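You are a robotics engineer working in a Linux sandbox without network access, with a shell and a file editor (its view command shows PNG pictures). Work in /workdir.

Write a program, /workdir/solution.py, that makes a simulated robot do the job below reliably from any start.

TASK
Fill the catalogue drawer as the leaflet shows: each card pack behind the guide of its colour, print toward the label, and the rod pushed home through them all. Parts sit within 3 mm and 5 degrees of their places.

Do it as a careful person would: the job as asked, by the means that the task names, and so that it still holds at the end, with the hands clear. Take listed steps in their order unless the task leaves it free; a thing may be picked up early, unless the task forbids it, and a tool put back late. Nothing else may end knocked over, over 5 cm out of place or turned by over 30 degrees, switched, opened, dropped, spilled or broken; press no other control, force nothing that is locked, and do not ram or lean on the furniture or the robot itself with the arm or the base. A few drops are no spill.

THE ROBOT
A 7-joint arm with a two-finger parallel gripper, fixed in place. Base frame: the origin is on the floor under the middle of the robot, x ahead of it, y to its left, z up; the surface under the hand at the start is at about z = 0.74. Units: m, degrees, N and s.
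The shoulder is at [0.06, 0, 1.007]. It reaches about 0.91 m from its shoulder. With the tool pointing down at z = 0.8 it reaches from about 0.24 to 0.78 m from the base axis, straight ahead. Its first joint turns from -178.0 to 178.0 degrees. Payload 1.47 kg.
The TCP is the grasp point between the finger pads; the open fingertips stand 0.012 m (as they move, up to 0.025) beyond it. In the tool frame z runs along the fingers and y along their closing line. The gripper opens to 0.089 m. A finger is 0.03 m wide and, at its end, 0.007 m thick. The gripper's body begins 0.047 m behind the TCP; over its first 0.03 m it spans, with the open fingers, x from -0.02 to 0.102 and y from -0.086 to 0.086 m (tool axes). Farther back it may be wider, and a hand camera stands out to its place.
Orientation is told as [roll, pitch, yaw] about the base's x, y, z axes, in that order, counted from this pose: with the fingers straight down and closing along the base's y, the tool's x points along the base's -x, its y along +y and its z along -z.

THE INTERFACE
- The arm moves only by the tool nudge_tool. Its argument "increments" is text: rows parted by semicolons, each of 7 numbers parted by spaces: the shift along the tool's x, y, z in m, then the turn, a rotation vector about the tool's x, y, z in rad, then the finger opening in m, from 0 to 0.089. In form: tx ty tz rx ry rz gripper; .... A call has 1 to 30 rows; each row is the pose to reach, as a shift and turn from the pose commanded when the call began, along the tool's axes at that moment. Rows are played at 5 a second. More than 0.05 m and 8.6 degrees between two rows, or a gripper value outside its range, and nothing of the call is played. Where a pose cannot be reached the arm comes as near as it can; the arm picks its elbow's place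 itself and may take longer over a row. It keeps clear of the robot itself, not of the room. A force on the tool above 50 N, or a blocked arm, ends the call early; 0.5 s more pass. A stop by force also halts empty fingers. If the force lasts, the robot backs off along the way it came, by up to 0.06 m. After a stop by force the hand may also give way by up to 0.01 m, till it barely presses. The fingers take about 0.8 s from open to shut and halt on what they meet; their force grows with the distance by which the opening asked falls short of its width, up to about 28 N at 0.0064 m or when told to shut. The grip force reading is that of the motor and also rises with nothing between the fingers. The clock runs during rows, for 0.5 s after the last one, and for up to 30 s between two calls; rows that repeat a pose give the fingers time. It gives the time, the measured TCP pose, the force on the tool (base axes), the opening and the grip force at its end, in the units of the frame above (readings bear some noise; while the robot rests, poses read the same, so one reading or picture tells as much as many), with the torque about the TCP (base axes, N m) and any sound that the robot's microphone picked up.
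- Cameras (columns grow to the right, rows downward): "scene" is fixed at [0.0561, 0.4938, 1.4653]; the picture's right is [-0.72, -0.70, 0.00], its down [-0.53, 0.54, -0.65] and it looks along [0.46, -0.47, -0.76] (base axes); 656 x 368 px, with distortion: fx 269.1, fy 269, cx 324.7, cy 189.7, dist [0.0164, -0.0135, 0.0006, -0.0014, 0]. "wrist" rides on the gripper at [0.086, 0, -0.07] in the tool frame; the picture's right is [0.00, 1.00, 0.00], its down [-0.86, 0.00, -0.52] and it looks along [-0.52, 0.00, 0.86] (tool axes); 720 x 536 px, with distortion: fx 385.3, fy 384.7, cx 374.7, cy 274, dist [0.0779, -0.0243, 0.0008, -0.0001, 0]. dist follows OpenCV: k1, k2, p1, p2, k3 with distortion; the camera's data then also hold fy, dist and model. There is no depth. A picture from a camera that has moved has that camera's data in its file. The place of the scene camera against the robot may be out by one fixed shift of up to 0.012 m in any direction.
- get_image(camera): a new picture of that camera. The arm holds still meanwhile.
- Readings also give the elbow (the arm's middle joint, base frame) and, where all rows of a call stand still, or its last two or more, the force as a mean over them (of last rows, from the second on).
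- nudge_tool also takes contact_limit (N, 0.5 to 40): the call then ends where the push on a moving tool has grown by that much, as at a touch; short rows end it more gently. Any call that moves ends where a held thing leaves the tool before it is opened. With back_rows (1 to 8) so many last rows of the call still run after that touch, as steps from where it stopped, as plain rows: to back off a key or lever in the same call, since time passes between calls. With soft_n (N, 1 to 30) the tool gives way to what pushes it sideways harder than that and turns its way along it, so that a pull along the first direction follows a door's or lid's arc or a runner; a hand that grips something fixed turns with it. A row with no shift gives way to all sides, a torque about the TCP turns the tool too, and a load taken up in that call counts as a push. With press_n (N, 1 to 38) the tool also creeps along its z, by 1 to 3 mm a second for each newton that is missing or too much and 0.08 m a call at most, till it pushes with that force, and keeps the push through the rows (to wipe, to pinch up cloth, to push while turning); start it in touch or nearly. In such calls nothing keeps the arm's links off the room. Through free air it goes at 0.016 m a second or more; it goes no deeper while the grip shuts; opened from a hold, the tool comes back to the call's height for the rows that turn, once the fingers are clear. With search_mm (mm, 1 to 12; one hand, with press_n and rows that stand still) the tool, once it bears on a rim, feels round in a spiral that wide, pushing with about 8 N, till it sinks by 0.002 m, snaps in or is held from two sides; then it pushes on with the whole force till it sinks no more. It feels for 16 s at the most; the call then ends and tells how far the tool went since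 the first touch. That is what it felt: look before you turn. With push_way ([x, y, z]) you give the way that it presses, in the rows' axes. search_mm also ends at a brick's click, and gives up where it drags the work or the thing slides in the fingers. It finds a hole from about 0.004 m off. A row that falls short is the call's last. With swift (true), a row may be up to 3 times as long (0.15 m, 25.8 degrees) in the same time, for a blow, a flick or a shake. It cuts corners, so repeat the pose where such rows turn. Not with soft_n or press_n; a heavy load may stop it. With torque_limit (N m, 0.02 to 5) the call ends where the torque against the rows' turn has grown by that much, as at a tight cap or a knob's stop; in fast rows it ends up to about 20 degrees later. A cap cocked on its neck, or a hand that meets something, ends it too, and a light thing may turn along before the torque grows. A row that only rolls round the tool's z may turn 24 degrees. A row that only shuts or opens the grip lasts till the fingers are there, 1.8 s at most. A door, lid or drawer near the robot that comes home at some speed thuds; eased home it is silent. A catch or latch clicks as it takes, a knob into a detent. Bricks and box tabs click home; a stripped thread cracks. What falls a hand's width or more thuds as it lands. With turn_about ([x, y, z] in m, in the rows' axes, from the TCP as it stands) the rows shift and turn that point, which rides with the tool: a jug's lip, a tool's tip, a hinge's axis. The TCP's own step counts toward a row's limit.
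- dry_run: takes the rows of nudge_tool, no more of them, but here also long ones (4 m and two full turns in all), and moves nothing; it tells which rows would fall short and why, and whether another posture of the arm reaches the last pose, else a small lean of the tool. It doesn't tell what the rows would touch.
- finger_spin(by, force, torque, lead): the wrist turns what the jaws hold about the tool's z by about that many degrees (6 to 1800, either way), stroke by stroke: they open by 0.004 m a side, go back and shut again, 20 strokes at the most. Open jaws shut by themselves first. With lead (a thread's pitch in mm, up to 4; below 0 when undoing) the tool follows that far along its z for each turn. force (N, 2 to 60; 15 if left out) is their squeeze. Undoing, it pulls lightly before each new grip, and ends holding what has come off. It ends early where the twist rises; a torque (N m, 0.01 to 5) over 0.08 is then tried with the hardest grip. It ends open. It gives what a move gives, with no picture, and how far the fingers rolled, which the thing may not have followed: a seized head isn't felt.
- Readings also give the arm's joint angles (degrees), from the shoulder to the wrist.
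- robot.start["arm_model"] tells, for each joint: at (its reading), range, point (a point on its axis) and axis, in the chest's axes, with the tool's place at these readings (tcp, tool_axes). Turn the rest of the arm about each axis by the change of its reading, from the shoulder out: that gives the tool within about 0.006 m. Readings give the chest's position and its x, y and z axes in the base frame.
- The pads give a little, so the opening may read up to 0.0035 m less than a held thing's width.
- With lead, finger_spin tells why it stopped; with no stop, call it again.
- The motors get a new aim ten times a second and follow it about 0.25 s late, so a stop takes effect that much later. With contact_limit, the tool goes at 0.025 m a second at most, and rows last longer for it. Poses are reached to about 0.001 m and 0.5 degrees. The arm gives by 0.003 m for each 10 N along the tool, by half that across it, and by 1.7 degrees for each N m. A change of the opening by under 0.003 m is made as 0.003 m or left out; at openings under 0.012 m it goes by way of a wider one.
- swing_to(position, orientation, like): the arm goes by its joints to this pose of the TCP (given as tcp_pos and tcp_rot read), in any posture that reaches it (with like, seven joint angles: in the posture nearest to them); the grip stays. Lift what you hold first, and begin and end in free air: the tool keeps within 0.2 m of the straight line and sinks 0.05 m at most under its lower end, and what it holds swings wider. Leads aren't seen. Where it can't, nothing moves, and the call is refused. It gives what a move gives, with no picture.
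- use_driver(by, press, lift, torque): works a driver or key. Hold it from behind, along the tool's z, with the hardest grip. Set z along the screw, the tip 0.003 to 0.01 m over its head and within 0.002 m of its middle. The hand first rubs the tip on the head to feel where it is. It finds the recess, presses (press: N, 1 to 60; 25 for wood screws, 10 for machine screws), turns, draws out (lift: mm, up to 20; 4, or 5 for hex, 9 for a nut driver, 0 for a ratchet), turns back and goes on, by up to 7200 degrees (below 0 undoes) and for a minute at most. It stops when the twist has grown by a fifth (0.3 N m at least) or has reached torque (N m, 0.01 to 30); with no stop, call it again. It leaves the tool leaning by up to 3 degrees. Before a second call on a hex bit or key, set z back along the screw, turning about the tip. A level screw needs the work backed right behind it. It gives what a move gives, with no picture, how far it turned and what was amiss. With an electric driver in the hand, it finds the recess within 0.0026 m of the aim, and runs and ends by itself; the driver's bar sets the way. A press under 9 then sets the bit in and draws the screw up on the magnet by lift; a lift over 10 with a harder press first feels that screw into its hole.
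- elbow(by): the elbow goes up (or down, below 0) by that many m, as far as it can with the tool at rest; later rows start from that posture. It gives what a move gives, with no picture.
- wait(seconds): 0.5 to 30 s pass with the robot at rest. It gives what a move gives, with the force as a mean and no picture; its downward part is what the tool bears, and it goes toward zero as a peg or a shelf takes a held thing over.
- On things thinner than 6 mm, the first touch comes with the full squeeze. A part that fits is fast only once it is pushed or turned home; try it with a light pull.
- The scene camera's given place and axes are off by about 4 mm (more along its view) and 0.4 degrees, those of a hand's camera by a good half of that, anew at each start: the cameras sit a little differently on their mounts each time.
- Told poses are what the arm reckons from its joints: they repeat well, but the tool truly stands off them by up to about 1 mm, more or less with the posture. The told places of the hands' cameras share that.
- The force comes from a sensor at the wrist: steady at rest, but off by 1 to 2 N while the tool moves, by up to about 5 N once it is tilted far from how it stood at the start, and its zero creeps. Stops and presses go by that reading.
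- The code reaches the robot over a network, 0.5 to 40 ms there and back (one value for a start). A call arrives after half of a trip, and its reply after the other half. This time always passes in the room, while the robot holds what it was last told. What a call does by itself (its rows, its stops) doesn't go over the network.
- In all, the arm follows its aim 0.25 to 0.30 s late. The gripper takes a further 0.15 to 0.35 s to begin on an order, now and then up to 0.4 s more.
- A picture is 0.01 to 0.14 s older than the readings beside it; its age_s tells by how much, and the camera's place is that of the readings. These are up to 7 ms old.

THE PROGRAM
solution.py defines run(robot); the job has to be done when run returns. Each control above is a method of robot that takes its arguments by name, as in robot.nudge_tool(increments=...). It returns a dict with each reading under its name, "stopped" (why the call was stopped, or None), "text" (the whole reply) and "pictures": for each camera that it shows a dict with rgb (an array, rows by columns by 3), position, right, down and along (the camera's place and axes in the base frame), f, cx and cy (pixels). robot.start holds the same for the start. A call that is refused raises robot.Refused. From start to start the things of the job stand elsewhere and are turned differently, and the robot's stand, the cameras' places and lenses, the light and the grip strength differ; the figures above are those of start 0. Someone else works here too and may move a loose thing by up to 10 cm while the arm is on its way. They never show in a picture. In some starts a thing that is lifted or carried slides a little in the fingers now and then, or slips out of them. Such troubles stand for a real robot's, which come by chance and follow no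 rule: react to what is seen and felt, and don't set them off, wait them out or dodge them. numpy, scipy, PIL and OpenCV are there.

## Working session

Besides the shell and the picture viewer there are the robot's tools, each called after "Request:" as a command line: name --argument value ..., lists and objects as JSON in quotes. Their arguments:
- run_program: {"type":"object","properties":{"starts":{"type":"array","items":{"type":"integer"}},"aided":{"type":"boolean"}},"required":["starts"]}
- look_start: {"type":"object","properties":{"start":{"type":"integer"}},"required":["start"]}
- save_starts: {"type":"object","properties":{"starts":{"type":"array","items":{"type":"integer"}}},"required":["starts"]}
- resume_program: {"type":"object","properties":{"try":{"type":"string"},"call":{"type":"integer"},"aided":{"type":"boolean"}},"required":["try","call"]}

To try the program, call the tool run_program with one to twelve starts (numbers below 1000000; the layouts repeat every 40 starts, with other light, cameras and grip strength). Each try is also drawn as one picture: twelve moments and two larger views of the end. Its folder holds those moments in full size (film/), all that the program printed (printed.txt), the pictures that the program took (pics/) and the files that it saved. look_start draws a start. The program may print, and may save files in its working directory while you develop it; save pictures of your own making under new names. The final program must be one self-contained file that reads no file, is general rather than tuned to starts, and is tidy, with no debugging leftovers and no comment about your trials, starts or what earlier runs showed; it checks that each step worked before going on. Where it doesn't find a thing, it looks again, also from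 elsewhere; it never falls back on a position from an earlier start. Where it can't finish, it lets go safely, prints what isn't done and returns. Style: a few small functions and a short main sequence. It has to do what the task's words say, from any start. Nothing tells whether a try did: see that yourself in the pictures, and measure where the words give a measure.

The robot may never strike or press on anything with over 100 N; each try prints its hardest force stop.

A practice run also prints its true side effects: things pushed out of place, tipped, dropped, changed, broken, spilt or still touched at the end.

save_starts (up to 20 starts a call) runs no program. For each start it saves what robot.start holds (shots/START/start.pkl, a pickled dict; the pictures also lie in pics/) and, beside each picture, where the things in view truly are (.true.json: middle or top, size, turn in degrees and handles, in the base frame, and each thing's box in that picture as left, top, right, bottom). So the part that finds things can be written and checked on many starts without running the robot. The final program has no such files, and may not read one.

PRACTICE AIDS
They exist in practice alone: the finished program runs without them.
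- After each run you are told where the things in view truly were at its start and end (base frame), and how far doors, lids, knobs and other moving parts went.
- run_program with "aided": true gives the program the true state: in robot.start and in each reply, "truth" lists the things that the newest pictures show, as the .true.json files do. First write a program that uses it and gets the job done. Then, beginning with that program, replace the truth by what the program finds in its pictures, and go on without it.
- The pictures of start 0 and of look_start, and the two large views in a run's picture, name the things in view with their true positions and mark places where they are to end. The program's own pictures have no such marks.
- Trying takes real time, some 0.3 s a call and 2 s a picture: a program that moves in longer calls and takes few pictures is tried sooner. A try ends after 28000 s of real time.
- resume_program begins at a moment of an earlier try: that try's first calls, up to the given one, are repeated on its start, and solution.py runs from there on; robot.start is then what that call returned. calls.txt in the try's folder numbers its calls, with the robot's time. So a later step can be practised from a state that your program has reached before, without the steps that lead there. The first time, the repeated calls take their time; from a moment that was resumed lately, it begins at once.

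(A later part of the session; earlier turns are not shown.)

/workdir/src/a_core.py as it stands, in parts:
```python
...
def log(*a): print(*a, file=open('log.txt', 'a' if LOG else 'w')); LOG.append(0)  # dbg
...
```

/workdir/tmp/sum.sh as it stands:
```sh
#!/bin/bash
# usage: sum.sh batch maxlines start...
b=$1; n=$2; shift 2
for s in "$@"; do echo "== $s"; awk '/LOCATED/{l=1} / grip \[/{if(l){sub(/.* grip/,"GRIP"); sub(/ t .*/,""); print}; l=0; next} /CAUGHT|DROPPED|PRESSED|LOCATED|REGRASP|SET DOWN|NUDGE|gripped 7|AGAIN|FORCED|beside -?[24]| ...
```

Request:
run_program --starts '[326,328,329,331,332,333,334,336,337,338,339,341]' --aided true

```text
start 326: the program ran to its end; ended at 737 s after 460 calls; force stops 0; side effects: none; picture: runs/074_start326/film.png
truly, at the start (base frame, m): catalogue drawer middle [0.45, 0.027, 0.787], turned -95.0 degrees; guide card middle [0.424, -0.317, 0.793], turned -72.0 degrees; card pack middle [0.577, 0.379, 0.783], turned -112.0 degrees; guide card middle [0.457, -0.42, 0.793], turned -72.0 degrees; card pack middle [0.282, 0.448, 0.783], turned -85.0 degrees; guide card middle [0.391, -0.214, 0.793], turned -72.0 degrees; card pack middle [0.297, 0.28, 0.783], turned -85.0 degrees; guide card middle [0.435, -0.352, 0.793], turned -72.0 degrees; card pack middle [0.555, 0.327, 0.783], turned -112.0 degrees; guide card middle [0.402, -0.249, 0.793], turned -72.0 degrees; card pack middle [0.292, 0.336, 0.783], turned -85.0 degrees; guide card middle [0.446, -0.386, 0.793], turned -72.0 degrees; card pack middle [0.598, 0.43, 0.783], turned -112.0 degrees; guide card middle [0.413, -0.283, 0.793], turned -72.0 degrees; card pack middle [0.287, 0.392, 0.783], turned -85.0 degrees; follower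 block middle [0.534, 0.275, 0.785], turned -112.0 degrees
truly, at the end (base frame, m): catalogue drawer middle [0.45, 0.028, 0.787], turned -75.0 degrees; guide card middle [0.477, -0.07, 0.801], turned -75.0 degrees; card pack middle [0.474, -0.056, 0.791], turned -75.0 degrees; guide card middle [0.468, -0.04, 0.801], turned -75.0 degrees; card pack middle [0.464, -0.026, 0.791], turned -75.0 degrees; guide card middle [0.461, -0.009, 0.801], turned -75.0 degrees; card pack middle [0.456, 0.006, 0.791], turned -74.0 degrees; guide card middle [0.452, 0.022, 0.801], turned -75.0 degrees; card pack middle [0.449, 0.037, 0.791], turned -75.0 degrees; guide card middle [0.444, 0.053, 0.801], turned -75.0 degrees; card pack middle [0.439, 0.067, 0.791], turned -75.0 degrees; guide card middle [0.435, 0.084, 0.801], turned -75.0 degrees; card pack middle [0.431, 0.1, 0.791], turned -75.0 degrees; guide card middle [0.427, 0.114, 0.801], turned -75.0 degrees; card pack middle [0.423, 0.13, 0.791], turned -75.0 degrees; follower block middle [0.417, 0.15, 0.793], turned -75.0 degrees
The drawer is filled and the rod is home.

start 328: the program ran to its end; ended at 725 s after 456 calls; force stops 0; side effects: none; picture: runs/074_start328/film.png
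truly, at the start (base frame, m): catalogue drawer middle [0.557, 0.019, 0.787], turned -109.0 degrees; guide card middle [0.395, -0.37, 0.793], turned -81.0 degrees; card pack middle [0.548, 0.369, 0.783], turned -84.0 degrees; guide card middle [0.411, -0.477, 0.793], turned -81.0 degrees; card pack middle [0.334, 0.441, 0.783], turned -85.0 degrees; guide card middle [0.378, -0.263, 0.793], turned -81.0 degrees; card pack middle [0.349, 0.273, 0.783], turned -85.0 degrees; guide card middle [0.4, -0.406, 0.793], turned -81.0 degrees; card pack middle [0.554, 0.313, 0.783], turned -84.0 degrees; guide card middle [0.383, -0.299, 0.793], turned -81.0 degrees; card pack middle [0.344, 0.329, 0.783], turned -85.0 degrees; guide card middle [0.406, -0.441, 0.793], turned -81.0 degrees; card pack middle [0.542, 0.424, 0.783], turned -84.0 degrees; guide card middle [0.389, -0.334, 0.793], turned -81.0 degrees; card pack middle [0.339, 0.385, 0.783], turned -85.0 degrees; follower block middle [0.56, 0.257, 0.785], turned -84.0 degrees
truly, at the end (base frame, m): catalogue drawer middle [0.557, 0.019, 0.787], turned -97.0 degrees; guide card middle [0.545, -0.081, 0.801], turned -97.0 degrees; card pack middle [0.547, -0.068, 0.791], turned -97.0 degrees; guide card middle [0.549, -0.05, 0.801], turned -97.0 degrees; card pack middle [0.55, -0.034, 0.791], turned -97.0 degrees; guide card middle [0.553, -0.018, 0.801], turned -97.0 degrees; card pack middle [0.555, -0.002, 0.791], turned -98.0 degrees; guide card middle [0.557, 0.014, 0.801], turned -97.0 degrees; card pack middle [0.559, 0.029, 0.791], turned -97.0 degrees; guide card middle [0.561, 0.045, 0.801], turned -97.0 degrees; card pack middle [0.562, 0.06, 0.791], turned -97.0 degrees; guide card middle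 [0.565, 0.077, 0.801], turned -97.0 degrees; card pack middle [0.567, 0.093, 0.791], turned -97.0 degrees; guide card middle [0.569, 0.108, 0.801], turned -97.0 degrees; card pack middle [0.57, 0.124, 0.791], turned -98.0 degrees; follower block middle [0.573, 0.145, 0.793], turned -97.0 degrees
The drawer is filled and the rod is home.

start 329: the program ran to its end; ended at 714 s after 450 calls; force stops 0; side effects: none; picture: runs/074_start329/film.png
truly, at the start (base frame, m): catalogue drawer middle [0.601, 0.037, 0.787], turned -114.0 degrees; guide card middle [0.408, -0.344, 0.793], turned -107.0 degrees; card pack middle [0.584, 0.369, 0.783], turned -77.0 degrees; guide card middle [0.377, -0.448, 0.793], turned -107.0 degrees; card pack middle [0.379, 0.416, 0.783], turned -81.0 degrees; guide card middle [0.439, -0.241, 0.793], turned -107.0 degrees; card pack middle [0.405, 0.251, 0.783], turned -81.0 degrees; guide card middle [0.398, -0.379, 0.793], turned -107.0 degrees; card pack middle [0.597, 0.315, 0.783], turned -77.0 degrees; guide card middle [0.429, -0.275, 0.793], turned -107.0 degrees; card pack middle [0.396, 0.306, 0.783], turned -81.0 degrees; guide card middle [0.388, -0.413, 0.793], turned -107.0 degrees; card pack middle [0.572, 0.424, 0.783], turned -77.0 degrees; guide card middle [0.419, -0.31, 0.793], turned -107.0 degrees; card pack middle [0.388, 0.361, 0.783], turned -81.0 degrees; follower block middle [0.609, 0.26, 0.785], turned -77.0 degrees
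truly, at the end (base frame, m): catalogue drawer middle [0.602, 0.036, 0.787], turned -100.0 degrees; guide card middle [0.585, -0.065, 0.801], turned -100.0 degrees; card pack middle [0.588, -0.048, 0.791], turned -100.0 degrees; guide card middle [0.591, -0.033, 0.801], turned -100.0 degrees; card pack middle [0.592, -0.016, 0.791], turned -100.0 degrees; guide card middle [0.595, -0.001, 0.801], turned -100.0 degrees; card pack middle [0.599, 0.015, 0.791], turned -100.0 degrees; guide card middle [0.601, 0.03, 0.801], turned -100.0 degrees; card pack middle [0.604, 0.046, 0.791], turned -100.0 degrees; guide card middle [0.607, 0.062, 0.801], turned -100.0 degrees; card pack middle [0.609, 0.079, 0.791], turned -100.0 degrees; guide card middle [0.612, 0.094, 0.801], turned -100.0 degrees; card pack middle [0.614, 0.109, 0.791], turned -100.0 degrees; guide card middle [0.618, 0.125, 0.801], turned -100.0 degrees; card pack middle [0.62, 0.14, 0.791], turned -99.0 degrees; follower block middle [0.624, 0.16, 0.793], turned -100.0 degrees
The drawer is filled and the rod is home.

start 331: the program ran to its end; ended at 1041 s after 596 calls; force stops 0; side effects: none; picture: runs/074_start331/film.png
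truly, at the start (base frame, m): catalogue drawer middle [0.566, -0.162, 0.787], turned -88.0 degrees; guide card middle [0.535, -0.518, 0.793], turned -71.0 degrees; card pack middle [0.623, 0.201, 0.783], turned -78.0 degrees; guide card middle [0.571, -0.62, 0.793], turned -71.0 degrees; card pack middle [0.381, 0.256, 0.783], turned -87.0 degrees; guide card middle [0.5, -0.416, 0.793], turned -71.0 degrees; card pack middle [0.391, 0.088, 0.783], turned -87.0 degrees; guide card middle [0.547, -0.552, 0.793], turned -71.0 degrees; card pack middle [0.635, 0.146, 0.783], turned -78.0 degrees; guide card middle [0.512, -0.45, 0.793], turned -71.0 degrees; card pack middle [0.387, 0.144, 0.783], turned -87.0 degrees; guide card middle [0.559, -0.586, 0.793], turned -71.0 degrees; card pack middle [0.612, 0.256, 0.783], turned -78.0 degrees; guide card middle [0.523, -0.484, 0.793], turned -71.0 degrees; card pack middle [0.384, 0.2, 0.783], turned -87.0 degrees; follower block middle [0.646, 0.091, 0.785], turned -78.0 degrees
truly, at the end (base frame, m): catalogue drawer middle [0.567, -0.162, 0.787], turned -77.0 degrees; guide card middle [0.59, -0.261, 0.801], turned -77.0 degrees; card pack middle [0.587, -0.246, 0.791], turned -76.0 degrees; guide card middle [0.582, -0.23, 0.801], turned -77.0 degrees; card pack middle [0.578, -0.216, 0.791], turned -77.0 degrees; guide card middle [0.576, -0.199, 0.801], turned -77.0 degrees; card pack middle [0.571, -0.183, 0.791], turned -77.0 degrees; guide card middle [0.568, -0.168, 0.801], turned -77.0 degrees; card pack middle [0.565, -0.153, 0.791], turned -76.0 degrees; guide card middle [0.561, -0.136, 0.801], turned -77.0 degrees; card pack middle [0.556, -0.121, 0.791], turned -77.0 degrees; guide card middle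 [0.553, -0.105, 0.801], turned -77.0 degrees; card pack middle [0.55, -0.09, 0.791], turned -77.0 degrees; guide card middle [0.547, -0.075, 0.801], turned -77.0 degrees; card pack middle [0.542, -0.06, 0.791], turned -76.0 degrees; follower block middle [0.537, -0.039, 0.793], turned -77.0 degrees
The drawer is filled and the rod is home.

start 332: the program ran to its end; ended at 722 s after 452 calls; force stops 0; side effects: none; picture: runs/074_start332/film.png
truly, at the start (base frame, m): catalogue drawer middle [0.576, -0.073, 0.787], turned -92.0 degrees; guide card middle [0.448, -0.459, 0.793], turned -109.0 degrees; card pack middle [0.622, 0.238, 0.783], turned -88.0 degrees; guide card middle [0.413, -0.561, 0.793], turned -109.0 degrees; card pack middle [0.397, 0.348, 0.783], turned -90.0 degrees; guide card middle [0.484, -0.357, 0.793], turned -109.0 degrees; card pack middle [0.397, 0.18, 0.783], turned -90.0 degrees; guide card middle [0.436, -0.493, 0.793], turned -109.0 degrees; card pack middle [0.624, 0.182, 0.783], turned -88.0 degrees; guide card middle [0.472, -0.391, 0.793], turned -109.0 degrees; card pack middle [0.397, 0.236, 0.783], turned -90.0 degrees; guide card middle [0.425, -0.527, 0.793], turned -109.0 degrees; card pack middle [0.621, 0.294, 0.783], turned -88.0 degrees; guide card middle [0.46, -0.425, 0.793], turned -109.0 degrees; card pack middle [0.397, 0.292, 0.783], turned -90.0 degrees; follower block middle [0.625, 0.126, 0.785], turned -88.0 degrees
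truly, at the end (base frame, m): catalogue drawer middle [0.576, -0.073, 0.787], turned -88.0 degrees; guide card middle [0.581, -0.175, 0.801], turned -88.0 degrees; card pack middle [0.58, -0.16, 0.791], turned -88.0 degrees; guide card middle [0.579, -0.143, 0.801], turned -88.0 degrees; card pack middle [0.578, -0.127, 0.791], turned -88.0 degrees; guide card middle [0.578, -0.111, 0.801], turned -88.0 degrees; card pack middle [0.577, -0.095, 0.791], turned -88.0 degrees; guide card middle [0.577, -0.079, 0.801], turned -88.0 degrees; card pack middle [0.577, -0.064, 0.791], turned -88.0 degrees; guide card middle [0.575, -0.047, 0.801], turned -88.0 degrees; card pack middle [0.574, -0.032, 0.791], turned -88.0 degrees; guide card middle [0.575, -0.015, 0.801], turned -88.0 degrees; card pack middle [0.574, 0.001, 0.791], turned -88.0 degrees; guide card middle [0.572, 0.017, 0.801], turned -88.0 degrees; card pack middle [0.573, 0.033, 0.791], turned -88.0 degrees; follower block middle [0.571, 0.054, 0.793], turned -87.0 degrees
The drawer is filled and the rod is home.

start 333: the program ran to its end; ended at 703 s after 440 calls; force stops 0; side effects: none; picture: runs/074_start333/film.png
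truly, at the start (base frame, m): catalogue drawer middle [0.576, -0.085, 0.787], turned -80.0 degrees; guide card middle [0.425, -0.422, 0.793], turned -106.0 degrees; card pack middle [0.598, 0.259, 0.783], turned -60.0 degrees; guide card middle [0.395, -0.526, 0.793], turned -106.0 degrees; card pack middle [0.389, 0.331, 0.783], turned -91.0 degrees; guide card middle [0.455, -0.318, 0.793], turned -106.0 degrees; card pack middle [0.388, 0.163, 0.783], turned -91.0 degrees; guide card middle [0.415, -0.457, 0.793], turned -106.0 degrees; card pack middle [0.626, 0.21, 0.783], turned -60.0 degrees; guide card middle [0.445, -0.353, 0.793], turned -106.0 degrees; card pack middle [0.388, 0.219, 0.783], turned -91.0 degrees; guide card middle [0.405, -0.491, 0.793], turned -106.0 degrees; card pack middle [0.57, 0.307, 0.783], turned -60.0 degrees; guide card middle [0.435, -0.387, 0.793], turned -106.0 degrees; card pack middle [0.389, 0.275, 0.783], turned -91.0 degrees; follower block middle [0.654, 0.162, 0.785], turned -60.0 degrees
truly, at the end (base frame, m): catalogue drawer middle [0.576, -0.085, 0.787], turned -80.0 degrees; guide card middle [0.593, -0.185, 0.801], turned -80.0 degrees; card pack middle [0.591, -0.168, 0.791], turned -80.0 degrees; guide card middle [0.588, -0.153, 0.801], turned -80.0 degrees; card pack middle [0.584, -0.137, 0.791], turned -80.0 degrees; guide card middle [0.583, -0.122, 0.801], turned -80.0 degrees; card pack middle [0.58, -0.105, 0.791], turned -79.0 degrees; guide card middle [0.577, -0.091, 0.801], turned -80.0 degrees; card pack middle [0.575, -0.075, 0.791], turned -80.0 degrees; guide card middle [0.572, -0.059, 0.801], turned -80.0 degrees; card pack middle [0.568, -0.044, 0.791], turned -80.0 degrees; guide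 card middle [0.566, -0.027, 0.801], turned -80.0 degrees; card pack middle [0.563, -0.012, 0.791], turned -80.0 degrees; guide card middle [0.56, 0.004, 0.801], turned -80.0 degrees; card pack middle [0.557, 0.019, 0.791], turned -80.0 degrees; follower block middle [0.553, 0.04, 0.793], turned -80.0 degrees
The drawer is filled and the rod is home.

start 334: the program ran to its end; ended at 1065 s after 567 calls; force stops 0; side effects: none; picture: runs/074_start334/film.png
truly, at the start (base frame, m): catalogue drawer middle [0.681, -0.13, 0.787], turned -79.0 degrees; guide card middle [0.589, -0.442, 0.793], turned -98.0 degrees; card pack middle [0.722, 0.217, 0.783], turned -99.0 degrees; guide card middle [0.574, -0.549, 0.793], turned -98.0 degrees; card pack middle [0.48, 0.278, 0.783], turned -83.0 degrees; guide card middle [0.604, -0.335, 0.793], turned -98.0 degrees; card pack middle [0.499, 0.112, 0.783], turned -83.0 degrees; guide card middle [0.584, -0.478, 0.793], turned -98.0 degrees; card pack middle [0.713, 0.162, 0.783], turned -99.0 degrees; guide card middle [0.599, -0.371, 0.793], turned -98.0 degrees; card pack middle [0.492, 0.167, 0.783], turned -83.0 degrees; guide card middle [0.579, -0.513, 0.793], turned -98.0 degrees; card pack middle [0.73, 0.272, 0.783], turned -99.0 degrees; guide card middle [0.594, -0.407, 0.793], turned -98.0 degrees; card pack middle [0.486, 0.223, 0.783], turned -83.0 degrees; follower block middle [0.705, 0.106, 0.785], turned -99.0 degrees
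truly, at the end (base frame, m): catalogue drawer middle [0.695, -0.096, 0.787], turned -85.0 degrees; guide card middle [0.704, -0.197, 0.801], turned -85.0 degrees; card pack middle [0.703, -0.182, 0.791], turned -85.0 degrees; guide card middle [0.701, -0.166, 0.801], turned -85.0 degrees; card pack middle [0.699, -0.15, 0.791], turned -85.0 degrees; guide card middle [0.699, -0.134, 0.801], turned -85.0 degrees; card pack middle [0.696, -0.118, 0.791], turned -84.0 degrees; guide card middle [0.695, -0.102, 0.801], turned -85.0 degrees; card pack middle [0.695, -0.086, 0.791], turned -85.0 degrees; guide card middle [0.693, -0.069, 0.801], turned -85.0 degrees; card pack middle [0.69, -0.054, 0.791], turned -85.0 degrees; guide card middle [0.689, -0.038, 0.801], turned -85.0 degrees; card pack middle [0.689, -0.022, 0.791], turned -84.0 degrees; guide card middle [0.686, -0.006, 0.801], turned -85.0 degrees; card pack middle [0.685, 0.009, 0.791], turned -86.0 degrees; follower block middle [0.683, 0.03, 0.793], turned -85.0 degrees
The drawer is filled and the rod is home.

start 336: the program ran to its end; ended at 869 s after 501 calls; force stops 0; side effects: none; picture: runs/074_start336/film.png
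truly, at the start (base frame, m): catalogue drawer middle [0.678, -0.093, 0.787], turned -65.0 degrees; guide card middle [0.548, -0.421, 0.793], turned -60.0 degrees; card pack middle [0.718, 0.273, 0.783], turned -108.0 degrees; guide card middle [0.602, -0.514, 0.793], turned -60.0 degrees; card pack middle [0.476, 0.297, 0.783], turned -81.0 degrees; guide card middle [0.494, -0.327, 0.793], turned -60.0 degrees; card pack middle [0.501, 0.131, 0.783], turned -81.0 degrees; guide card middle [0.566, -0.452, 0.793], turned -60.0 degrees; card pack middle [0.701, 0.22, 0.783], turned -108.0 degrees; guide card middle [0.512, -0.358, 0.793], turned -60.0 degrees; card pack middle [0.493, 0.186, 0.783], turned -81.0 degrees; guide card middle [0.584, -0.483, 0.793], turned -60.0 degrees; card pack middle [0.735, 0.326, 0.783], turned -108.0 degrees; guide card middle [0.53, -0.39, 0.793], turned -60.0 degrees; card pack middle [0.484, 0.242, 0.783], turned -81.0 degrees; follower block middle [0.683, 0.167, 0.785], turned -108.0 degrees
truly, at the end (base frame, m): catalogue drawer middle [0.678, -0.093, 0.787], turned -83.0 degrees; guide card middle [0.691, -0.194, 0.801], turned -83.0 degrees; card pack middle [0.689, -0.177, 0.791], turned -83.0 degrees; guide card middle [0.686, -0.162, 0.801], turned -83.0 degrees; card pack middle [0.684, -0.146, 0.791], turned -83.0 degrees; guide card middle [0.682, -0.13, 0.801], turned -83.0 degrees; card pack middle [0.68, -0.115, 0.791], turned -83.0 degrees; guide card middle [0.679, -0.098, 0.801], turned -83.0 degrees; card pack middle [0.677, -0.081, 0.791], turned -83.0 degrees; guide card middle [0.675, -0.066, 0.801], turned -83.0 degrees; card pack middle [0.672, -0.052, 0.791], turned -83.0 degrees; guide card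 middle [0.67, -0.035, 0.801], turned -83.0 degrees; card pack middle [0.669, -0.019, 0.791], turned -83.0 degrees; guide card middle [0.667, -0.003, 0.801], turned -83.0 degrees; card pack middle [0.665, 0.012, 0.791], turned -83.0 degrees; follower block middle [0.662, 0.033, 0.793], turned -83.0 degrees
The drawer is filled and the rod is home.

start 337: the program ran to its end; ended at 669 s after 428 calls; force stops 0; side effects: none; picture: runs/074_start337/film.png
truly, at the start (base frame, m): catalogue drawer middle [0.626, -0.089, 0.787], turned -89.0 degrees; guide card middle [0.433, -0.376, 0.793], turned -93.0 degrees; card pack middle [0.689, 0.266, 0.783], turned -102.0 degrees; guide card middle [0.428, -0.484, 0.793], turned -93.0 degrees; card pack middle [0.458, 0.329, 0.783], turned -94.0 degrees; guide card middle [0.438, -0.268, 0.793], turned -93.0 degrees; card pack middle [0.446, 0.162, 0.783], turned -94.0 degrees; guide card middle [0.431, -0.412, 0.793], turned -93.0 degrees; card pack middle [0.677, 0.211, 0.783], turned -102.0 degrees; guide card middle [0.436, -0.304, 0.793], turned -93.0 degrees; card pack middle [0.45, 0.217, 0.783], turned -94.0 degrees; guide card middle [0.43, -0.448, 0.793], turned -93.0 degrees; card pack middle [0.7, 0.321, 0.783], turned -102.0 degrees; guide card middle [0.434, -0.34, 0.793], turned -93.0 degrees; card pack middle [0.454, 0.273, 0.783], turned -94.0 degrees; follower block middle [0.665, 0.156, 0.785], turned -102.0 degrees
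truly, at the end (base frame, m): catalogue drawer middle [0.626, -0.089, 0.787], turned -89.0 degrees; guide card middle [0.628, -0.191, 0.801], turned -89.0 degrees; card pack middle [0.628, -0.173, 0.791], turned -90.0 degrees; guide card middle [0.628, -0.159, 0.801], turned -89.0 degrees; card pack middle [0.626, -0.143, 0.791], turned -90.0 degrees; guide card middle [0.627, -0.127, 0.801], turned -89.0 degrees; card pack middle [0.627, -0.111, 0.791], turned -89.0 degrees; guide card middle [0.627, -0.095, 0.801], turned -89.0 degrees; card pack middle [0.627, -0.079, 0.791], turned -89.0 degrees; guide card middle [0.626, -0.063, 0.801], turned -89.0 degrees; card pack middle [0.625, -0.047, 0.791], turned -90.0 degrees; guide card middle [0.626, -0.031, 0.801], turned -89.0 degrees; card pack middle [0.626, -0.015, 0.791], turned -89.0 degrees; guide card middle [0.626, 0.001, 0.801], turned -89.0 degrees; card pack middle [0.625, 0.017, 0.791], turned -89.0 degrees; follower block middle [0.624, 0.038, 0.793], turned -89.0 degrees
The drawer is filled and the rod is home.

start 338: the program ran to its end; ended at 1319 s after 664 calls; force stops 0; side effects: none; picture: runs/074_start338/film.png
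truly, at the start (base frame, m): catalogue drawer middle [0.624, -0.064, 0.787], turned 79.0 degrees; guide card middle [0.564, -0.443, 0.793], turned -81.0 degrees; card pack middle [0.686, 0.267, 0.783], turned -98.0 degrees; guide card middle [0.58, -0.55, 0.793], turned -81.0 degrees; card pack middle [0.425, 0.323, 0.783], turned -91.0 degrees; guide card middle [0.548, -0.336, 0.793], turned -81.0 degrees; card pack middle [0.422, 0.155, 0.783], turned -91.0 degrees; guide card middle [0.569, -0.479, 0.793], turned -81.0 degrees; card pack middle [0.678, 0.211, 0.783], turned -98.0 degrees; guide card middle [0.553, -0.372, 0.793], turned -81.0 degrees; card pack middle [0.423, 0.211, 0.783], turned -91.0 degrees; guide card middle [0.574, -0.514, 0.793], turned -81.0 degrees; card pack middle [0.694, 0.322, 0.783], turned -98.0 degrees; guide card middle [0.558, -0.408, 0.793], turned -81.0 degrees; card pack middle [0.424, 0.267, 0.783], turned -91.0 degrees; follower block middle [0.67, 0.156, 0.785], turned -98.0 degrees
truly, at the end (base frame, m): catalogue drawer middle [0.616, -0.063, 0.787], turned 103.0 degrees; guide card middle [0.593, 0.036, 0.801], turned 103.0 degrees; card pack middle [0.596, 0.021, 0.791], turned 102.0 degrees; guide card middle [0.6, 0.005, 0.801], turned 103.0 degrees; card pack middle [0.604, -0.01, 0.791], turned 103.0 degrees; guide card middle [0.607, -0.026, 0.801], turned 103.0 degrees; card pack middle [0.611, -0.042, 0.791], turned 103.0 degrees; guide card middle [0.614, -0.057, 0.801], turned 103.0 degrees; card pack middle [0.617, -0.073, 0.791], turned 103.0 degrees; guide card middle [0.621, -0.089, 0.801], turned 103.0 degrees; card pack middle [0.626, -0.103, 0.791], turned 103.0 degrees; guide card middle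 [0.628, -0.12, 0.801], turned 103.0 degrees; card pack middle [0.632, -0.135, 0.791], turned 104.0 degrees; guide card middle [0.635, -0.152, 0.801], turned 103.0 degrees; card pack middle [0.639, -0.165, 0.791], turned 103.0 degrees; follower block middle [0.644, -0.184, 0.793], turned 103.0 degrees
The drawer is filled and the rod is home.

start 339: the program ran to its end; ended at 728 s after 447 calls; force stops 0; side effects: none; picture: runs/074_start339/film.png
truly, at the start (base frame, m): catalogue drawer middle [0.623, -0.049, 0.787], turned -77.0 degrees; guide card middle [0.541, -0.381, 0.793], turned -124.0 degrees; card pack middle [0.679, 0.307, 0.783], turned -101.0 degrees; guide card middle [0.48, -0.47, 0.793], turned -124.0 degrees; card pack middle [0.433, 0.365, 0.783], turned -93.0 degrees; guide card middle [0.602, -0.291, 0.793], turned -124.0 degrees; card pack middle [0.423, 0.197, 0.783], turned -93.0 degrees; guide card middle [0.521, -0.411, 0.793], turned -124.0 degrees; card pack middle [0.668, 0.252, 0.783], turned -101.0 degrees; guide card middle [0.581, -0.321, 0.793], turned -124.0 degrees; card pack middle [0.426, 0.253, 0.783], turned -93.0 degrees; guide card middle [0.501, -0.44, 0.793], turned -124.0 degrees; card pack middle [0.69, 0.362, 0.783], turned -101.0 degrees; guide card middle [0.561, -0.351, 0.793], turned -124.0 degrees; card pack middle [0.429, 0.309, 0.783], turned -93.0 degrees; follower block middle [0.657, 0.197, 0.785], turned -101.0 degrees
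truly, at the end (base frame, m): catalogue drawer middle [0.623, -0.048, 0.787], turned -73.0 degrees; guide card middle [0.652, -0.146, 0.801], turned -73.0 degrees; card pack middle [0.649, -0.13, 0.791], turned -73.0 degrees; guide card middle [0.643, -0.115, 0.801], turned -73.0 degrees; card pack middle [0.637, -0.099, 0.791], turned -73.0 degrees; guide card middle [0.634, -0.084, 0.801], turned -73.0 degrees; card pack middle [0.629, -0.069, 0.791], turned -73.0 degrees; guide card middle [0.625, -0.054, 0.801], turned -73.0 degrees; card pack middle [0.62, -0.037, 0.791], turned -73.0 degrees; guide card middle [0.615, -0.023, 0.801], turned -73.0 degrees; card pack middle [0.61, -0.008, 0.791], turned -73.0 degrees; guide card middle [0.606, 0.008, 0.801], turned -73.0 degrees; card pack middle [0.602, 0.023, 0.791], turned -73.0 degrees; guide card middle [0.597, 0.038, 0.801], turned -73.0 degrees; card pack middle [0.592, 0.054, 0.791], turned -73.0 degrees; follower block middle [0.586, 0.073, 0.793], turned -73.0 degrees
The drawer is filled and the rod is home.

start 341: the program ran to its end; ended at 1104 s after 632 calls; force stops 0; side effects: none; picture: runs/074_start341/film.png
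truly, at the start (base frame, m): catalogue drawer middle [0.596, -0.05, 0.787], turned -78.0 degrees; guide card middle [0.563, -0.376, 0.793], turned -69.0 degrees; card pack middle [0.671, 0.314, 0.783], turned -89.0 degrees; guide card middle [0.602, -0.477, 0.793], turned -69.0 degrees; card pack middle [0.459, 0.348, 0.783], turned -92.0 degrees; guide card middle [0.523, -0.275, 0.793], turned -69.0 degrees; card pack middle [0.454, 0.18, 0.783], turned -92.0 degrees; guide card middle [0.576, -0.41, 0.793], turned -69.0 degrees; card pack middle [0.672, 0.258, 0.783], turned -89.0 degrees; guide card middle [0.536, -0.309, 0.793], turned -69.0 degrees; card pack middle [0.455, 0.236, 0.783], turned -92.0 degrees; guide card middle [0.589, -0.443, 0.793], turned -69.0 degrees; card pack middle [0.669, 0.37, 0.783], turned -89.0 degrees; guide card middle [0.549, -0.342, 0.793], turned -69.0 degrees; card pack middle [0.457, 0.292, 0.783], turned -92.0 degrees; follower block middle [0.673, 0.202, 0.785], turned -89.0 degrees
truly, at the end (base frame, m): catalogue drawer middle [0.595, -0.05, 0.787], turned -74.0 degrees; guide card middle [0.624, -0.148, 0.801], turned -74.0 degrees; card pack middle [0.62, -0.133, 0.791], turned -74.0 degrees; guide card middle [0.615, -0.118, 0.801], turned -74.0 degrees; card pack middle [0.61, -0.103, 0.791], turned -74.0 degrees; guide card middle [0.606, -0.086, 0.801], turned -74.0 degrees; card pack middle [0.6, -0.07, 0.791], turned -73.0 degrees; guide card middle [0.597, -0.056, 0.801], turned -74.0 degrees; card pack middle [0.594, -0.041, 0.791], turned -74.0 degrees; guide card middle [0.589, -0.025, 0.801], turned -74.0 degrees; card pack middle [0.583, -0.01, 0.791], turned -74.0 degrees; guide card middle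 [0.58, 0.006, 0.801], turned -74.0 degrees; card pack middle [0.576, 0.02, 0.791], turned -74.0 degrees; guide card middle [0.57, 0.036, 0.801], turned -74.0 degrees; card pack middle [0.567, 0.052, 0.791], turned -74.0 degrees; follower block middle [0.561, 0.071, 0.793], turned -74.0 degrees
The drawer is filled and the rod is home.
```

```bash
cd /workdir && python tmp/tol.py 074 | cut -c1-190; python tmp/t90.py 074 | grep -v "^gy\|^gz\|^dr_\|^pyaw\|^yaw" | head -16;  python tmp/t90.py 074 | tail -3; tmp/sum.sh 074 40 326 328 329 331 332 333 334 336 337 338 339 341 | grep -v "^FORCED\|^PRESSED\|^$" | cut -c1-260; grep -h "pushed" runs/074_*/log.txt | awk '{printf "%s ",$2}'
```

```text
326 seen [ 0.8  0.9  0.3  0.4  1.1 -0.4 -0.5 -0.1] filled [ 1.4  1.8  0.8  1.1  1.5 -0.5  0.5  0.1] end [ 1.4  1.8  0.8  1.1  1.5 -0.5  0.5  0.1] g 0.3
328 seen [ 1.5  0.0  0.1  0.5  1.1 -0.1 -0.0 -0.2] filled [ 1.6 -0.5 -0.9 -0.2  0.7 -0.7  0.2 -0.5] end [ 1.6 -0.5 -0.9 -0.2  0.7 -0.7  0.2 -0.5] g -0.6
329 seen [-0.6  0.0 -0.5  0.3 -0.6  0.3  0.7  0.1] filled [-0.8 -1.1 -0.8 -0.2 -1.6  0.0  0.5  0.6] end [-0.8 -1.1 -0.8 -0.2 -1.6  0.0  0.5  0.6] g -0.2
331 seen [ 0.3  0.7 -0.4  0.4  0.1 -0.1  0.6  0.1] filled [ 0.3  1.1 -0.6  0.8 -0.4  0.0  1.0 -0.1] end [ 0.3  1.1 -0.6  0.8 -0.4  0.0  1.0 -0.1] g -0.2
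332 seen [ 1.0  0.4  0.4  0.5  1.0  0.4 -0.5 -0.1] filled [ 1.1  0.0  0.0  1.1  1.0 -0.0 -0.0 -0.6] end [ 1.1  0.0  0.0  1.1  1.0 -0.0 -0.0 -0.6] g 0.0
333 seen [-0.5 -0.3 -0.6 -0.2  0.4 -0.0  0.0  0.1] filled [-1.7 -1.4 -1.6 -0.0  0.2 -0.1  0.3 -0.6] end [-1.7 -1.4 -1.6 -0.0  0.2 -0.1  0.3 -0.6] g -0.5
334 seen [ 0.4  0.4  0.3  0.4  0.1  0.3  0.2  0.0] filled [ 0.4  0.1 -0.0  0.0 -0.3 -0.2  0.5 -0.1] end [ 0.4  0.1 -0.0  0.0 -0.3 -0.2  0.5 -0.1] g -0.3
336 seen [ 0.1  0.2  0.7 -1.0  1.1  0.1  0.1 -0.0] filled [-1.3 -0.7  0.1 -2.0  0.6 -0.5  0.2 -0.5] end [-1.3 -0.7  0.1 -2.0  0.6 -0.5  0.2 -0.5] g -0.7
337 seen [-1.6  0.2  0.1  0.1  0.3 -0.2 -0.4 -0.4] filled [-2.0 -0.0  0.0  0.0 -0.0  0.0 -0.0 -0.5] end [-2.0 -0.0  0.0  0.0 -0.0  0.0 -0.0 -0.5] g 0.0
338 seen [ 0.4  0.6 -0.2  0.3  0.9  0.2  1.6  1.8] filled [ 0.3  0.3 -0.4  0.0  0.8  0.2  1.4  2.3] end [ 0.3  0.3 -0.4  0.0  0.8  0.2  1.4  2.3] g -0.3
339 seen [-0.3 -0.4 -0.0 -0.4  0.3 -0.2 -0.2 -0.2] filled [ 0.0 -1.1 -0.2 -0.2 -0.0 -0.0 -0.6 -0.0] end [ 0.0 -1.1 -0.2 -1.4 -0.0 -0.0 -0.6 -0.0] g -0.1
341 seen [ 0.2  0.9 -0.9  0.6  0.3  0.8 -0.1  0.0] filled [ 0.7  1.1 -1.4  1.1  0.2  1.5  0.2  0.8] end [ 0.7  1.1 -1.4  1.1  0.2  1.5  0.2  0.8] g 0.3
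seen [ 0.1  0.3 -0.1  0.2  0.5  0.1  0.1  0.1] [ 0.8  0.4  0.4  0.4  0.5  0.3  0.6  0.5]
filled [-0.0 -0.0 -0.4  0.1  0.2 -0.0  0.3  0.1] [ 1.1  0.9  0.7  0.8  0.8  0.5  0.5  0.8]
end [-0.0 -0.0 -0.4  0.0  0.2 -0.0  0.3  0.1] [ 1.1  0.9  0.7  0.9  0.8  0.5  0.5  0.8]
guides [-0.2 -0.1 -0.2 -0.0 -0.3 -0.4 -0.0] [ 0.4  0.5  0.4  0.4  0.5  0.3  0.6]
true 0.08 0.76 1.0 0.9
seen 0.18 0.54 0.9 1.0
downx 0.04 0.41 0.36 0.46
downz 17.9 1.85 -0.0 -0.04
pitch -0.01 0.15 -0.23 -0.27
handx 0.0 0.0 nan nan
ppitch 0.03 0.12 0.69 0.61
i 3.0 2.0 0.02 0.01
between 0.3721322865920531 within 0.6583533186658441
('328', 'red') [ 2.15  1.5   0.5  20.8  -0.2   0.3   0.   44.   61.    0.5  -0.    0.1   0.1   0.  ]
('337', 'red') [-1.99 -1.6  -1.1  18.2   0.4   0.1  -0.   44.   66.    0.2   0.2  -0.3  -0.4   0.  ]
('341', 'yellow') [-1.66 -0.9   0.3  16.5  -0.1   0.    0.    0.   61.   -0.2   1.6  -0.2   0.9   2.  ]
('326', 'green') [  1.45   0.9    0.5   16.9    0.     0.1    0.   -44.    61.     0.4   -0.1    0.2   -0.     1.  ]
('329', 'orange') [ -1.41  -0.6    0.3   16.2    0.1   -0.1    0.   -44.    61.    -0.2   -0.1   -0.2   -0.2    4.  ]
('333', 'red') [-1.33 -0.5  -0.3  21.1   0.1  -0.1   0.   44.   61.    0.1   0.5   0.1  -0.1   0.  ]
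('336', 'blue') [-1.33 -1.   -0.8  19.1   0.1   0.    0.   44.   61.   -0.2   0.1   0.   -0.1   3.  ]
['downx', 'handx'] [0.67 0.   0.06] 0.7 [1.3  1.31 1.54 1.67 1.76 1.91]
['downx', 'handx', 'i'] [0.67 0.   0.02 0.01] 0.7 [1.26 1.35 1.51 1.69 1.81 1.9 ]
['downx', 'handx', 'i', 'pitch', 'dr_after'] [ 0.68 -0.    0.02 -0.03 -0.21 -0.01] 0.7 [1.25 1.37 1.57 1.71 1.92 1.93]
== 326
== 328
== 329
== 331
AGAIN guide stand 0.74 [-0 -3] 1
AGAIN guide stand 0.75 [0.8 -3] 1 |  corner True 0.45 -0 |  corner True -05 4
CAUGHT orange guide 49 | down 22 | LOC 0.75 0.2 [608 -252 783] [26 10 -76] | GRIP [0. 50 39] [180 20 90]
DROPPED stopped in row 4: [676 148 961] 576
FAILED a part slipped out of the fingers | LOC 0.98 0.28 [653 149 752] [6 -0 -76] | GRIP [0. 44 61] [180 0. 90]
CAUGHT yellow guide 50 | down 21 | LOC 0.76 0.17 [607 -253 783] [26 10 -76] | GRIP [0. 44 48] [180 0. 90]
ROD back 2
== 332
== 333
== 334
DROPPED stopped in row 15: [687 -6 962] 178
FAILED a part slipped out of the fingers | LOC 0.89 0.67 [678 -73 783] [-90 -65 5] | REGRASP 75 [179 -5 4] [-90 -23 180] | GRIP [-2 4 37] [-90 -0 60] |  gripped 76 19 [-0, -0, 0.4]
DROPPED stopped in row 4: [676 -36 834] 251
FAILED a part slipped out of the fingers | LOC 0.92 0.67 [672 -74 784] [-89 -64 4] | REGRASP 75 [-179 -19 4] [-90 -23 180] | GRIP [2 4 37] [-90 0. 45] |  gripped 76 19 [-0, -0, 0.2] | down 2 | LOC 0.86 0.37 [740 -192 817] [-89 -21 95] | GRIP [0. -38 39] [180 -
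CAUGHT yellow pack 39 | down 18 | LOC 0.86 0.46 [730 -209 833] [-0 0.2 -84] | GRIP [0. 0. 66] [180 -10 90] |  corner True -05 1
CAUGHT green guide 48 | down 27 | LOC 0.85 0.11 [726 -189 786] [27 12 -84] | GRIP [0. 44 48] [180 -10 90]
== 336
AGAIN guide stand 0.86 [-0 -1] 2
AGAIN guide stand 0.83 [-0 -3] 2 |  beside -2 |  beside -2
CAUGHT red pack 34 | down 10 | LOC 0.84 0.44 [714 -205 834] [-0 0.3 -83] | GRIP [0. 44 66] [180 -10 90]
== 337
== 338
AGAIN guide stand 0.72 [0.3 -3] 1
AGAIN guide stand 0.73 [0.8 -3] 2
CAUGHT white pack 76 | down 0.4 | LOC 0.76 0.62 [590 52 833] [-0 -0 103] | GRIP [0. 0. 61] [180 0. -90]
CAUGHT white pack 90 | down 12 | LOC 0.75 0.56 [612 57 833] [-0 -0 103] | GRIP [0. 0. 61] [180 0. -90]
CAUGHT white pack 75 | down 0.3 | LOC 0.76 0.61 [591 51 833] [0. -0 103] | GRIP [0. 0. 61] [180 0. -90]
CAUGHT purple pack 223 | down 6 | LOC 0.73 0.63 [590 52 833] [0.1 0.1 -76] | GRIP [0. 0. 61] [180 0. 90]
CAUGHT purple pack 28 | down 18 | LOC 0.64 0.55 [622 59 833] [0.1 -0 -77] | GRIP [0. 0. 61] [180 0. 90] |  corner True 0.45 -1
AGAIN guide stand 0.72 [0.7 -1] -0
== 339
== 341
CAUGHT purple guide 53 | down 22 | LOC 0.75 0.18 [647 -136 786] [27 10 -74] | GRIP [0. 50 39] [180 10 90]
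CAUGHT purple pack 48 | down 16 | LOC 0.71 0.68 [641 -163 834] [0.4 -3 -73] | GRIP [0. 0. 61] [180 0. 90]
CAUGHT purple pack 121 | down 1 | LOC 0.7 0.63 [624 -160 834] [-0 0.1 -73] | GRIP [0. 0. 61] [180 0. 90]
CAUGHT orange guide 56 | down 22 | LOC 0.77 0.21 [649 -136 787] [28 9 -74] | GRIP [0. 50 39] [180 10 90] |  beside -2 |  corner True 0.45 1 |  corner True -05 0.9
CAUGHT yellow guide 42 | down 23 | LOC 0.78 0.18 [643 -138 785] [26 9 -74] | GRIP [0. 50 39] [180 -15 -90]
AGAIN guide stand 0.69 [0.1 0.3] -0
273.8 273.6 272.9 274.3 273.4 272.2 272.7 272.2 273.2 273.9 271.9 273.3 numpy/lib/_function_base_impl.py:3065: RuntimeWarning: invalid value encountered in divide
  c /= stddev[:, None]
numpy/lib/_function_base_impl.py:3066: RuntimeWarning: invalid value encountered in divide
  c /= stddev[None, :]
numpy/lib/_function_base_impl.py:3065: RuntimeWarning: invalid value encountered in divide
  c /= stddev[:, None]
numpy/lib/_function_base_impl.py:3066: RuntimeWarning: invalid value encountered in divide
  c /= stddev[None, :]
```

```bash
cd /workdir && head -8 runs/074_start338/log.txt | cut -c1-150; sed -n '/^follower grip/,/^orange guide grip/p' runs/074_start338/log.txt | cut -c1-130 | grep -v "gripped\|part \|pack stand"
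```

```text
  swing True [0.9, -11.7, -26.1, 107.2, -5.5, 55.3, 0.9] [-28.3  -8.8   0.  105.9   1.9  55.   -3.9]
  swing True [-17.4, 10.7, 26.3, 102.9, -35.6, 66.0, 92.9] [  6.4  11.1   0.  101.5 -30.6  64.   89.6]
drawer 0.87 [625.4 -63.2] 78.8 [ 1.7 -3.1  2.3 -0.2  0.3 -0.1]
  swing True [-18.5, 29.7, -35.4, 85.8, 30.4, 44.1, -25.4] [-45.9  27.    0.   84.7   5.6  40.7 -11.1]
guide stand 0.77 [ 565.2 -443.6] 98.5 [ 1.7 -3.1  2.3 -0.2  0.3 -0.1]
  swing True [-4.2, -25.2, 48.4, 137.2, 20.3, 33.9, 1.9] [ 46.6 -14.9   0.  135.9 -14.7  32.8  27.6]
pack stand 0.91 [424.  240.4] 89.0 [ 1.7 -3.1  2.3 -0.2  0.3 -0.1]
  swing True [32.6, 5.5, -22.0, 114.7, 11.0, 33.1, -16.0] [ 11.1   6.4   0.  113.2   7.2  32.8 -13.5]
follower grip [ 0.  0. 54.] [180.   0.  90.] t 224.8
   drawer 0.88 [-0.5  1.1] 0.0
   hand False [-0.2 -0.   0. ] [0. 0. 0.]
  stop row 14: the force on th [  0.   -0.4 -12.9] [-0.6, -0.5, 0.8]
  stop row 24: the force on th [ -0.   -1.  -12.8] [0.1, -0.5, 0.1]
  stop row 24: the force on th [  0.3  -0.9 -13.3] [-1.1, -0.6, 1.1]
  stop row 24: the force on th [ -0.9  -0.1 -12.7] [0.6, -0.2, -0.4]
  stop row 24: the force on th [  1.5  -0.8 -13.4] [-0.4, -0.9, 0.3]
   down [ 1.  -2.8 13.9] [-0.1  0.1  0.2] [-0.4, -0.9, 0.3]
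   drawer 0.72 [-0.7 -0.4] 0.3
   placed 0.48 [ 1.8  0.3 -0. ] [-0.2  0.   0.1]
PRESSED follower [ 0.1  0.  -0.1]
   guide stand 0.61 [ 0.1 -0.8] 0.3
white guide grip [ 0.  0. 39.] [180.   0.  90.] t 306.7
   drawer 0.68 [ 0.1 -0.3] -0.0
   hand True [0.2 0.  0. ] [ 0.   0.  -0.1]
  stop row 4: the force on the [-5.1 -1.  -0. ] [0.2, -0.4, 0.8]
   corner True 0 -1.2
   down [ 0.2 -0.5  0.5] [ 0.  -0.1  0. ] [-1.1, -0.6, 1.7]
   drawer 0.77 [-0.4  0.1] -0.0
   placed 0.92 [0.1 0.5 0.3] [ 0.  -0.2  0.2]
white pack grip [ 0.  0. 61.] [180.   0. -90.] t 352.2
   drawer 0.78 [ 1.1 -1.3] 0.0
   hand 0.98 [-0.   0.2 -2.1] [ 0.4 -0.   0.2]
  stop row 9: the force on the [ -0.5  -0.7 -21.3] [-1.1, -0.5, 1.2]
   down [ 1.7 -0.4 76.4] [ 0.1 -0.4  0.2] [-1.1, -0.5, 1.2]
CAUGHT white pack 76.4
  stop row 2: the force on the [-0.3 -0.1 -4.4] [-0.8, -0.8, -1.1]
SET DOWN white pack [0.3 0.1 0.4] [-0.8, -0.8, -1.1]
LOCATED white pack 0.76 0.62 [590.4  52.6 833.3] [ -0.   -0.1 103. ]
white pack grip [ 0.  0. 61.] [180.   0. -90.] t 403.5
  swing True [32.9, 12.4, -30.5, 96.5, 6.6, 72.9, -11.8] [ 5.6 12.4  0.  94.4  0.1 73.1 -7.5]
   drawer 0.78 [ 0.6 -0.6] 0.1
   hand 0.73 [ 0.1 21.9  2.7] [15.6  0.  -0.1]
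  stop row 5: the force on the [ -0.6   0.8 -35.2] [-0.8, -0.8, 0.4]
   down [-0.6 -0.2 90.2] [ 0.1  0.2 -0.2] [-0.8, -0.8, 0.4]
CAUGHT white pack 90.2
  stop row 29: the force on th [  0.8   0.5 -10.4] [-0.8, -0.7, -0.9]
SET DOWN white pack [-0.8 -0.5 12.4] [-0.8, -0.7, -0.9]
LOCATED white pack 0.75 0.56 [612.   57.4 833.2] [ -0.1  -0.1 103.3]
white pack grip [ 0.  0. 61.] [180.   0. -90.] t 464.4
  swing True [0.6, 27.5, -23.3, 73.0, 10.5, 81.2, -34.6] [-15.9  28.3   0.   69.7   0.   81.9 -28.7]
   drawer 0.73 [ 0.6 -0.6] 0.2
   hand 0.95 [ 0.  -0.7  0.6] [0.3 0.  0.1]
  stop row 9: the force on the [  0.4  -1.  -20.2] [-1.1, -0.7, -1.8]
   down [ 1.9  0.7 75.2] [ 0.3 -0.2 -0.3] [-1.1, -0.7, -1.8]
CAUGHT white pack 75.2
  stop row 3: the force on the [-0.7  0.5 -4.3] [-1.0, -0.7, -1.2]
SET DOWN white pack [ 0.7 -0.5  0.3] [-1.0, -0.7, -1.2]
LOCATED white pack 0.76 0.61 [591.1  51.9 833.3] [  0.   -0.  103.4]
white pack grip [ 0.  0. 61.] [180.   0. -90.] t 529.3
  swing True [-1.4, 27.5, -20.4, 72.5, 9.1, 81.7, -34.0] [-15.9  28.4   0.   69.6  -0.1  82.2 -28.7]
   drawer 0.72 [ 0.4 -0.3] 0.1
   hand 0.83 [-0.  -0.9  1.2] [-0.1  0.  -0.2]
   beside 0
   down [ 0.4 -0.8 20.5] [-0.2 -0.  -0.2] [0.1, -0.3, 1.7]
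   drawer 0.74 [-0.3 -0.2] -0.1
   placed 0.95 [ 1.6  0.4 -0.2] [0.1 0.1 0.1]
  swing True [-29.7, 48.1, -34.1, 55.5, 24.9, 82.6, 135.2] [-46.9  47.1   0.   51.   -0.   81.9 145.6]
   guide stand 0.53 [0.1 1.3] -0.5
purple guide grip [ 0.  0. 39.] [180.   0. -90.] t 581.4
  swing True [-41.0, 26.5, 37.0, 88.2, -16.6, 71.0, -14.1] [-11.8  23.8   0.   86.3  -0.   69.9 -24.7]
   drawer 0.79 [ 0.  -0.2] 0.0
   hand True [ 0. -0.  0.] [0.  0.  0.1]
  stop row 5: the force on the [-4.6 -0.7  0.3] [-0.3, -0.6, 0.3]
   corner True 0 -0.8
   down [-0.1 -0.3  0.5] [ 0.2 -0.  -0. ] [-1.0, -0.9, 0.8]
   drawer 0.79 [0.4 0.2] -0.0
   placed 0.86 [0.2 0.3 0. ] [-0.3 -0.2  0. ]
purple pack grip [ 0.  0. 61.] [180. -10.  90.] t 623.8
  swing True [7.4, 36.3, -28.9, 69.9, 11.5, 86.3, 147.7] [-11.3  35.6   0.   66.8  -4.1  86.7 156.3]
   drawer 0.43 [-0.2  0.7] 0.4
AGAIN drawer 0.78 [-0.6  0.3] -0.0
   hand 0.47 [-0.   0.  -1.4] [ 3.1  0.  -0.1]
   down [ 72.8  -6.7 223.2] [ 18.1   0.1 161.3] [-1.0, -0.9, -0.8]
CAUGHT purple pack 223.2
  stop row 30: the force on th [-0.2  0.1 -2. ] [-1.5, -0.8, 1.0]
SET DOWN purple pack [ 0.2 -0.1  6.5] [-1.5, -0.8, 1.0]
LOCATED purple pack 0.73 0.63 [590.6  52.  833.3] [  0.1   0.1 -76.9]
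purple pack grip [ 0.  0. 61.] [180.   0.  90.] t 679.1
  swing True [16.0, 27.7, -40.4, 77.3, 17.9, 81.4, 143.5] [-13.2  24.8   0.   75.1  -0.   80.2 153.9]
   drawer 0.72 [0.  1.1] 0.1
   hand 0.76 [  0.  -20.6   2.5] [-15.3  -0.    0.1]
  stop row 9: the force on the [ -0.4  -0.8 -17.9] [-0.4, 0.1, 0.3]
  stop row 13: the force on th [  0.2   0.3 -18.3] [-0.7, -0.7, -0.8]
  stop row 14: the force on th [ -0.2  -0.3 -15.4] [-0.6, -0.4, -1.0]
  stop row 14: the force on th [  0.6  -0.3 -15.8] [-0.4, -0.6, -0.8]
  stop row 16: the force on th [ -0.1  -0.6 -12.1] [-0.7, -0.2, -0.9]
   down [ 0.9 -3.9 28.6] [ 0.3 -0.2  0.1] [-0.7, -0.2, -0.9]
CAUGHT purple pack 28.6
  stop row 26: the force on th [  0.2   0.1 -16.2] [-0.8, -0.8, -0.4]
SET DOWN purple pack [-0.2 -0.1 18.2] [-0.8, -0.8, -0.4]
LOCATED purple pack 0.64 0.55 [622.3  59.1 833.4] [  0.1  -0.  -77.1]
purple pack grip [ 0.  0. 61.] [180.   0.  90.] t 765.4
  swing True [16.7, 27.8, -41.2, 77.5, 17.8, 81.2, 143.4] [-13.2  24.7   0.   75.1  -0.1  80.3 154. ]
   drawer 0.73 [-0.2  1.2] 0.2
   hand 0.72 [0.  0.7 0.1] [-0.3 -0.  -0.1]
   beside 0
   down [ 0.4 -0.5 16.3] [-0.1 -0.1 -0.1] [-1.2, -0.7, -0.7]
   drawer 0.77 [-0.1 -0.1] 0.1
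   placed 0.72 [ 0.2  0.  -0.2] [0.2 0.1 0.8]
   guide stand 0.56 [ 0.2 -0.9] -0.0
orange guide grip [ 0.  0. 39.] [180.   0.  90.] t 818.2
```

```bash
cd /workdir && cat > tmp/t91.py <<'E'
import sys,glob,re
num=lambda l:[float(x) for x in re.findall(r'-?\d+\.?\d*',l)]
for d in sorted(sum((glob.glob(f'/workdir/runs/{b}_*') for b in sys.argv[1:]),[])):
    L=open(d+'/log.txt').read().splitlines()
    for i,l in enumerate(L):
        if ' grip [' in l: name=l.split(' grip')[0]; g=num(l)[1:3]
        if l.startswith('   hand') and 'pack' in name:
            v=num(l); j=next(k for k in range(i,len(L)) if L[k].startswith('   down') or 'DROP' in L[k])
            ok='CAUGHT' not in L[j+1]
            if abs(v[4])>2.5 or abs(v[2])>3 or not ok:
                sd=next((num(L[k])[2] for k in range(j,j+6) if 'SET DOWN' in L[k]),None)
                print(d[-12:],name[:6],g,v[0],v[2:5],'ok' if ok else L[j+1].split()[-1],[x.strip() for x in L[i:j] if 'beside' in x],sd)
E
python tmp/t91.py 046 055 069 073 074
```

```text
046_start253 blue p [44.0, 48.0] 0.83 [3.5, -0.7, 2.6] ok ['beside 0'] None
046_start256 blue p [44.0, 48.0] 0.76 [1.9, 0.8, 5.6] ok ['beside 2'] None
046_start257 red pa [44.0, 56.0] 0.9 [3.9, -1.5, 3.4] ok ['beside 0'] None
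046_start259 purple [0.0, 48.0] 0.89 [5.7, 0.2, -0.0] 49.0 [] 3.6
055_start259 purple [0.0, 61.0] 0.87 [-3.2, 2.6, -3.6] 40.2 [] 3.9
055_start264 orange [0.0, 61.0] 0.66 [1.0, 1.3, 2.6] ok ['beside 0'] None
055_start265 purple [0.0, 61.0] 0.74 [-20.0, 2.3, -15.0] 41.7 [] 20.2
055_start266 white  [0.0, 61.0] 0.58 [0.3, 0.8, 0.3] 122.6 [] -0.1
055_start266 red pa [0.0, 61.0] 0.57 [0.4, 0.5, 0.3] 123.5 [] 0.2
055_start267 purple [0.0, 61.0] 0.72 [-22.3, 1.6, -15.1] 33.7 [] 12.2
055_start267 red pa [0.0, 61.0] 0.74 [-22.7, 1.7, -15.3] ok ['beside 0'] None
069_start272 orange [-44.0, 61.0] 1.0 [-3.8, -3.5, -3.2] ok ['beside 0'] None
069_start276 orange [-44.0, 61.0] 1.0 [-3.2, 0.9, -0.3] 43.0 [] 2.0
069_start276 orange [-44.0, 61.0] 1.0 [-3.4, 0.2, -0.5] 43.9 [] 2.2
069_start287 white  [0.0, 61.0] 0.98 [0.1, 0.9, 0.1] 75.3 [] 0.7
069_start287 red pa [44.0, 66.0] 0.83 [-0.1, -0.5, 0.1] 50.5 [] -0.8
069_start300 orange [-44.0, 61.0] 0.98 [0.4, 0.2, -2.6] ok ['beside 0'] None
069_start306 yellow [0.0, 61.0] 0.89 [0.2, 0.5, -0.0] 55.0 [] 7.5
073_start327 orange [-44.0, 61.0] 0.92 [-5.2, -0.9, -2.1] 44.9 [] 1.8
073_start327 green  [-44.0, 61.0] 0.91 [4.3, -2.0, -1.7] 51.3 [] 2.7
073_start327 red pa [44.0, 66.0] 0.84 [2.8, -1.1, 2.6] ok ['beside 0'] None
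074_start334 orange [-44.0, 61.0] 1.0 [-3.7, -3.1, -3.1] ok ['beside 0'] None
074_start334 yellow [0.0, 61.0] 0.75 [-20.3, 1.9, -14.8] 39.5 [] 18.2
074_start336 red pa [44.0, 66.0] 1.0 [-21.1, 0.7, -14.5] 34.3 [] 10.1
074_start338 white  [0.0, 61.0] 0.98 [0.2, -2.1, 0.4] 76.4 [] 0.4
074_start338 white  [0.0, 61.0] 0.73 [21.9, 2.7, 15.6] 90.2 [] 12.4
074_start338 white  [0.0, 61.0] 0.95 [-0.7, 0.6, 0.3] 75.2 [] 0.3
074_start338 purple [0.0, 61.0] 0.47 [0.0, -1.4, 3.1] 223.2 [] 6.5
074_start338 purple [0.0, 61.0] 0.76 [-20.6, 2.5, -15.3] 28.6 [] 18.2
074_start341 purple [0.0, 61.0] 0.84 [-11.6, -0.4, -9.1] 48.7 [] 16.5
074_start341 purple [0.0, 61.0] 0.45 [-0.8, 0.7, -0.1] 121.9 [] 1.1
```

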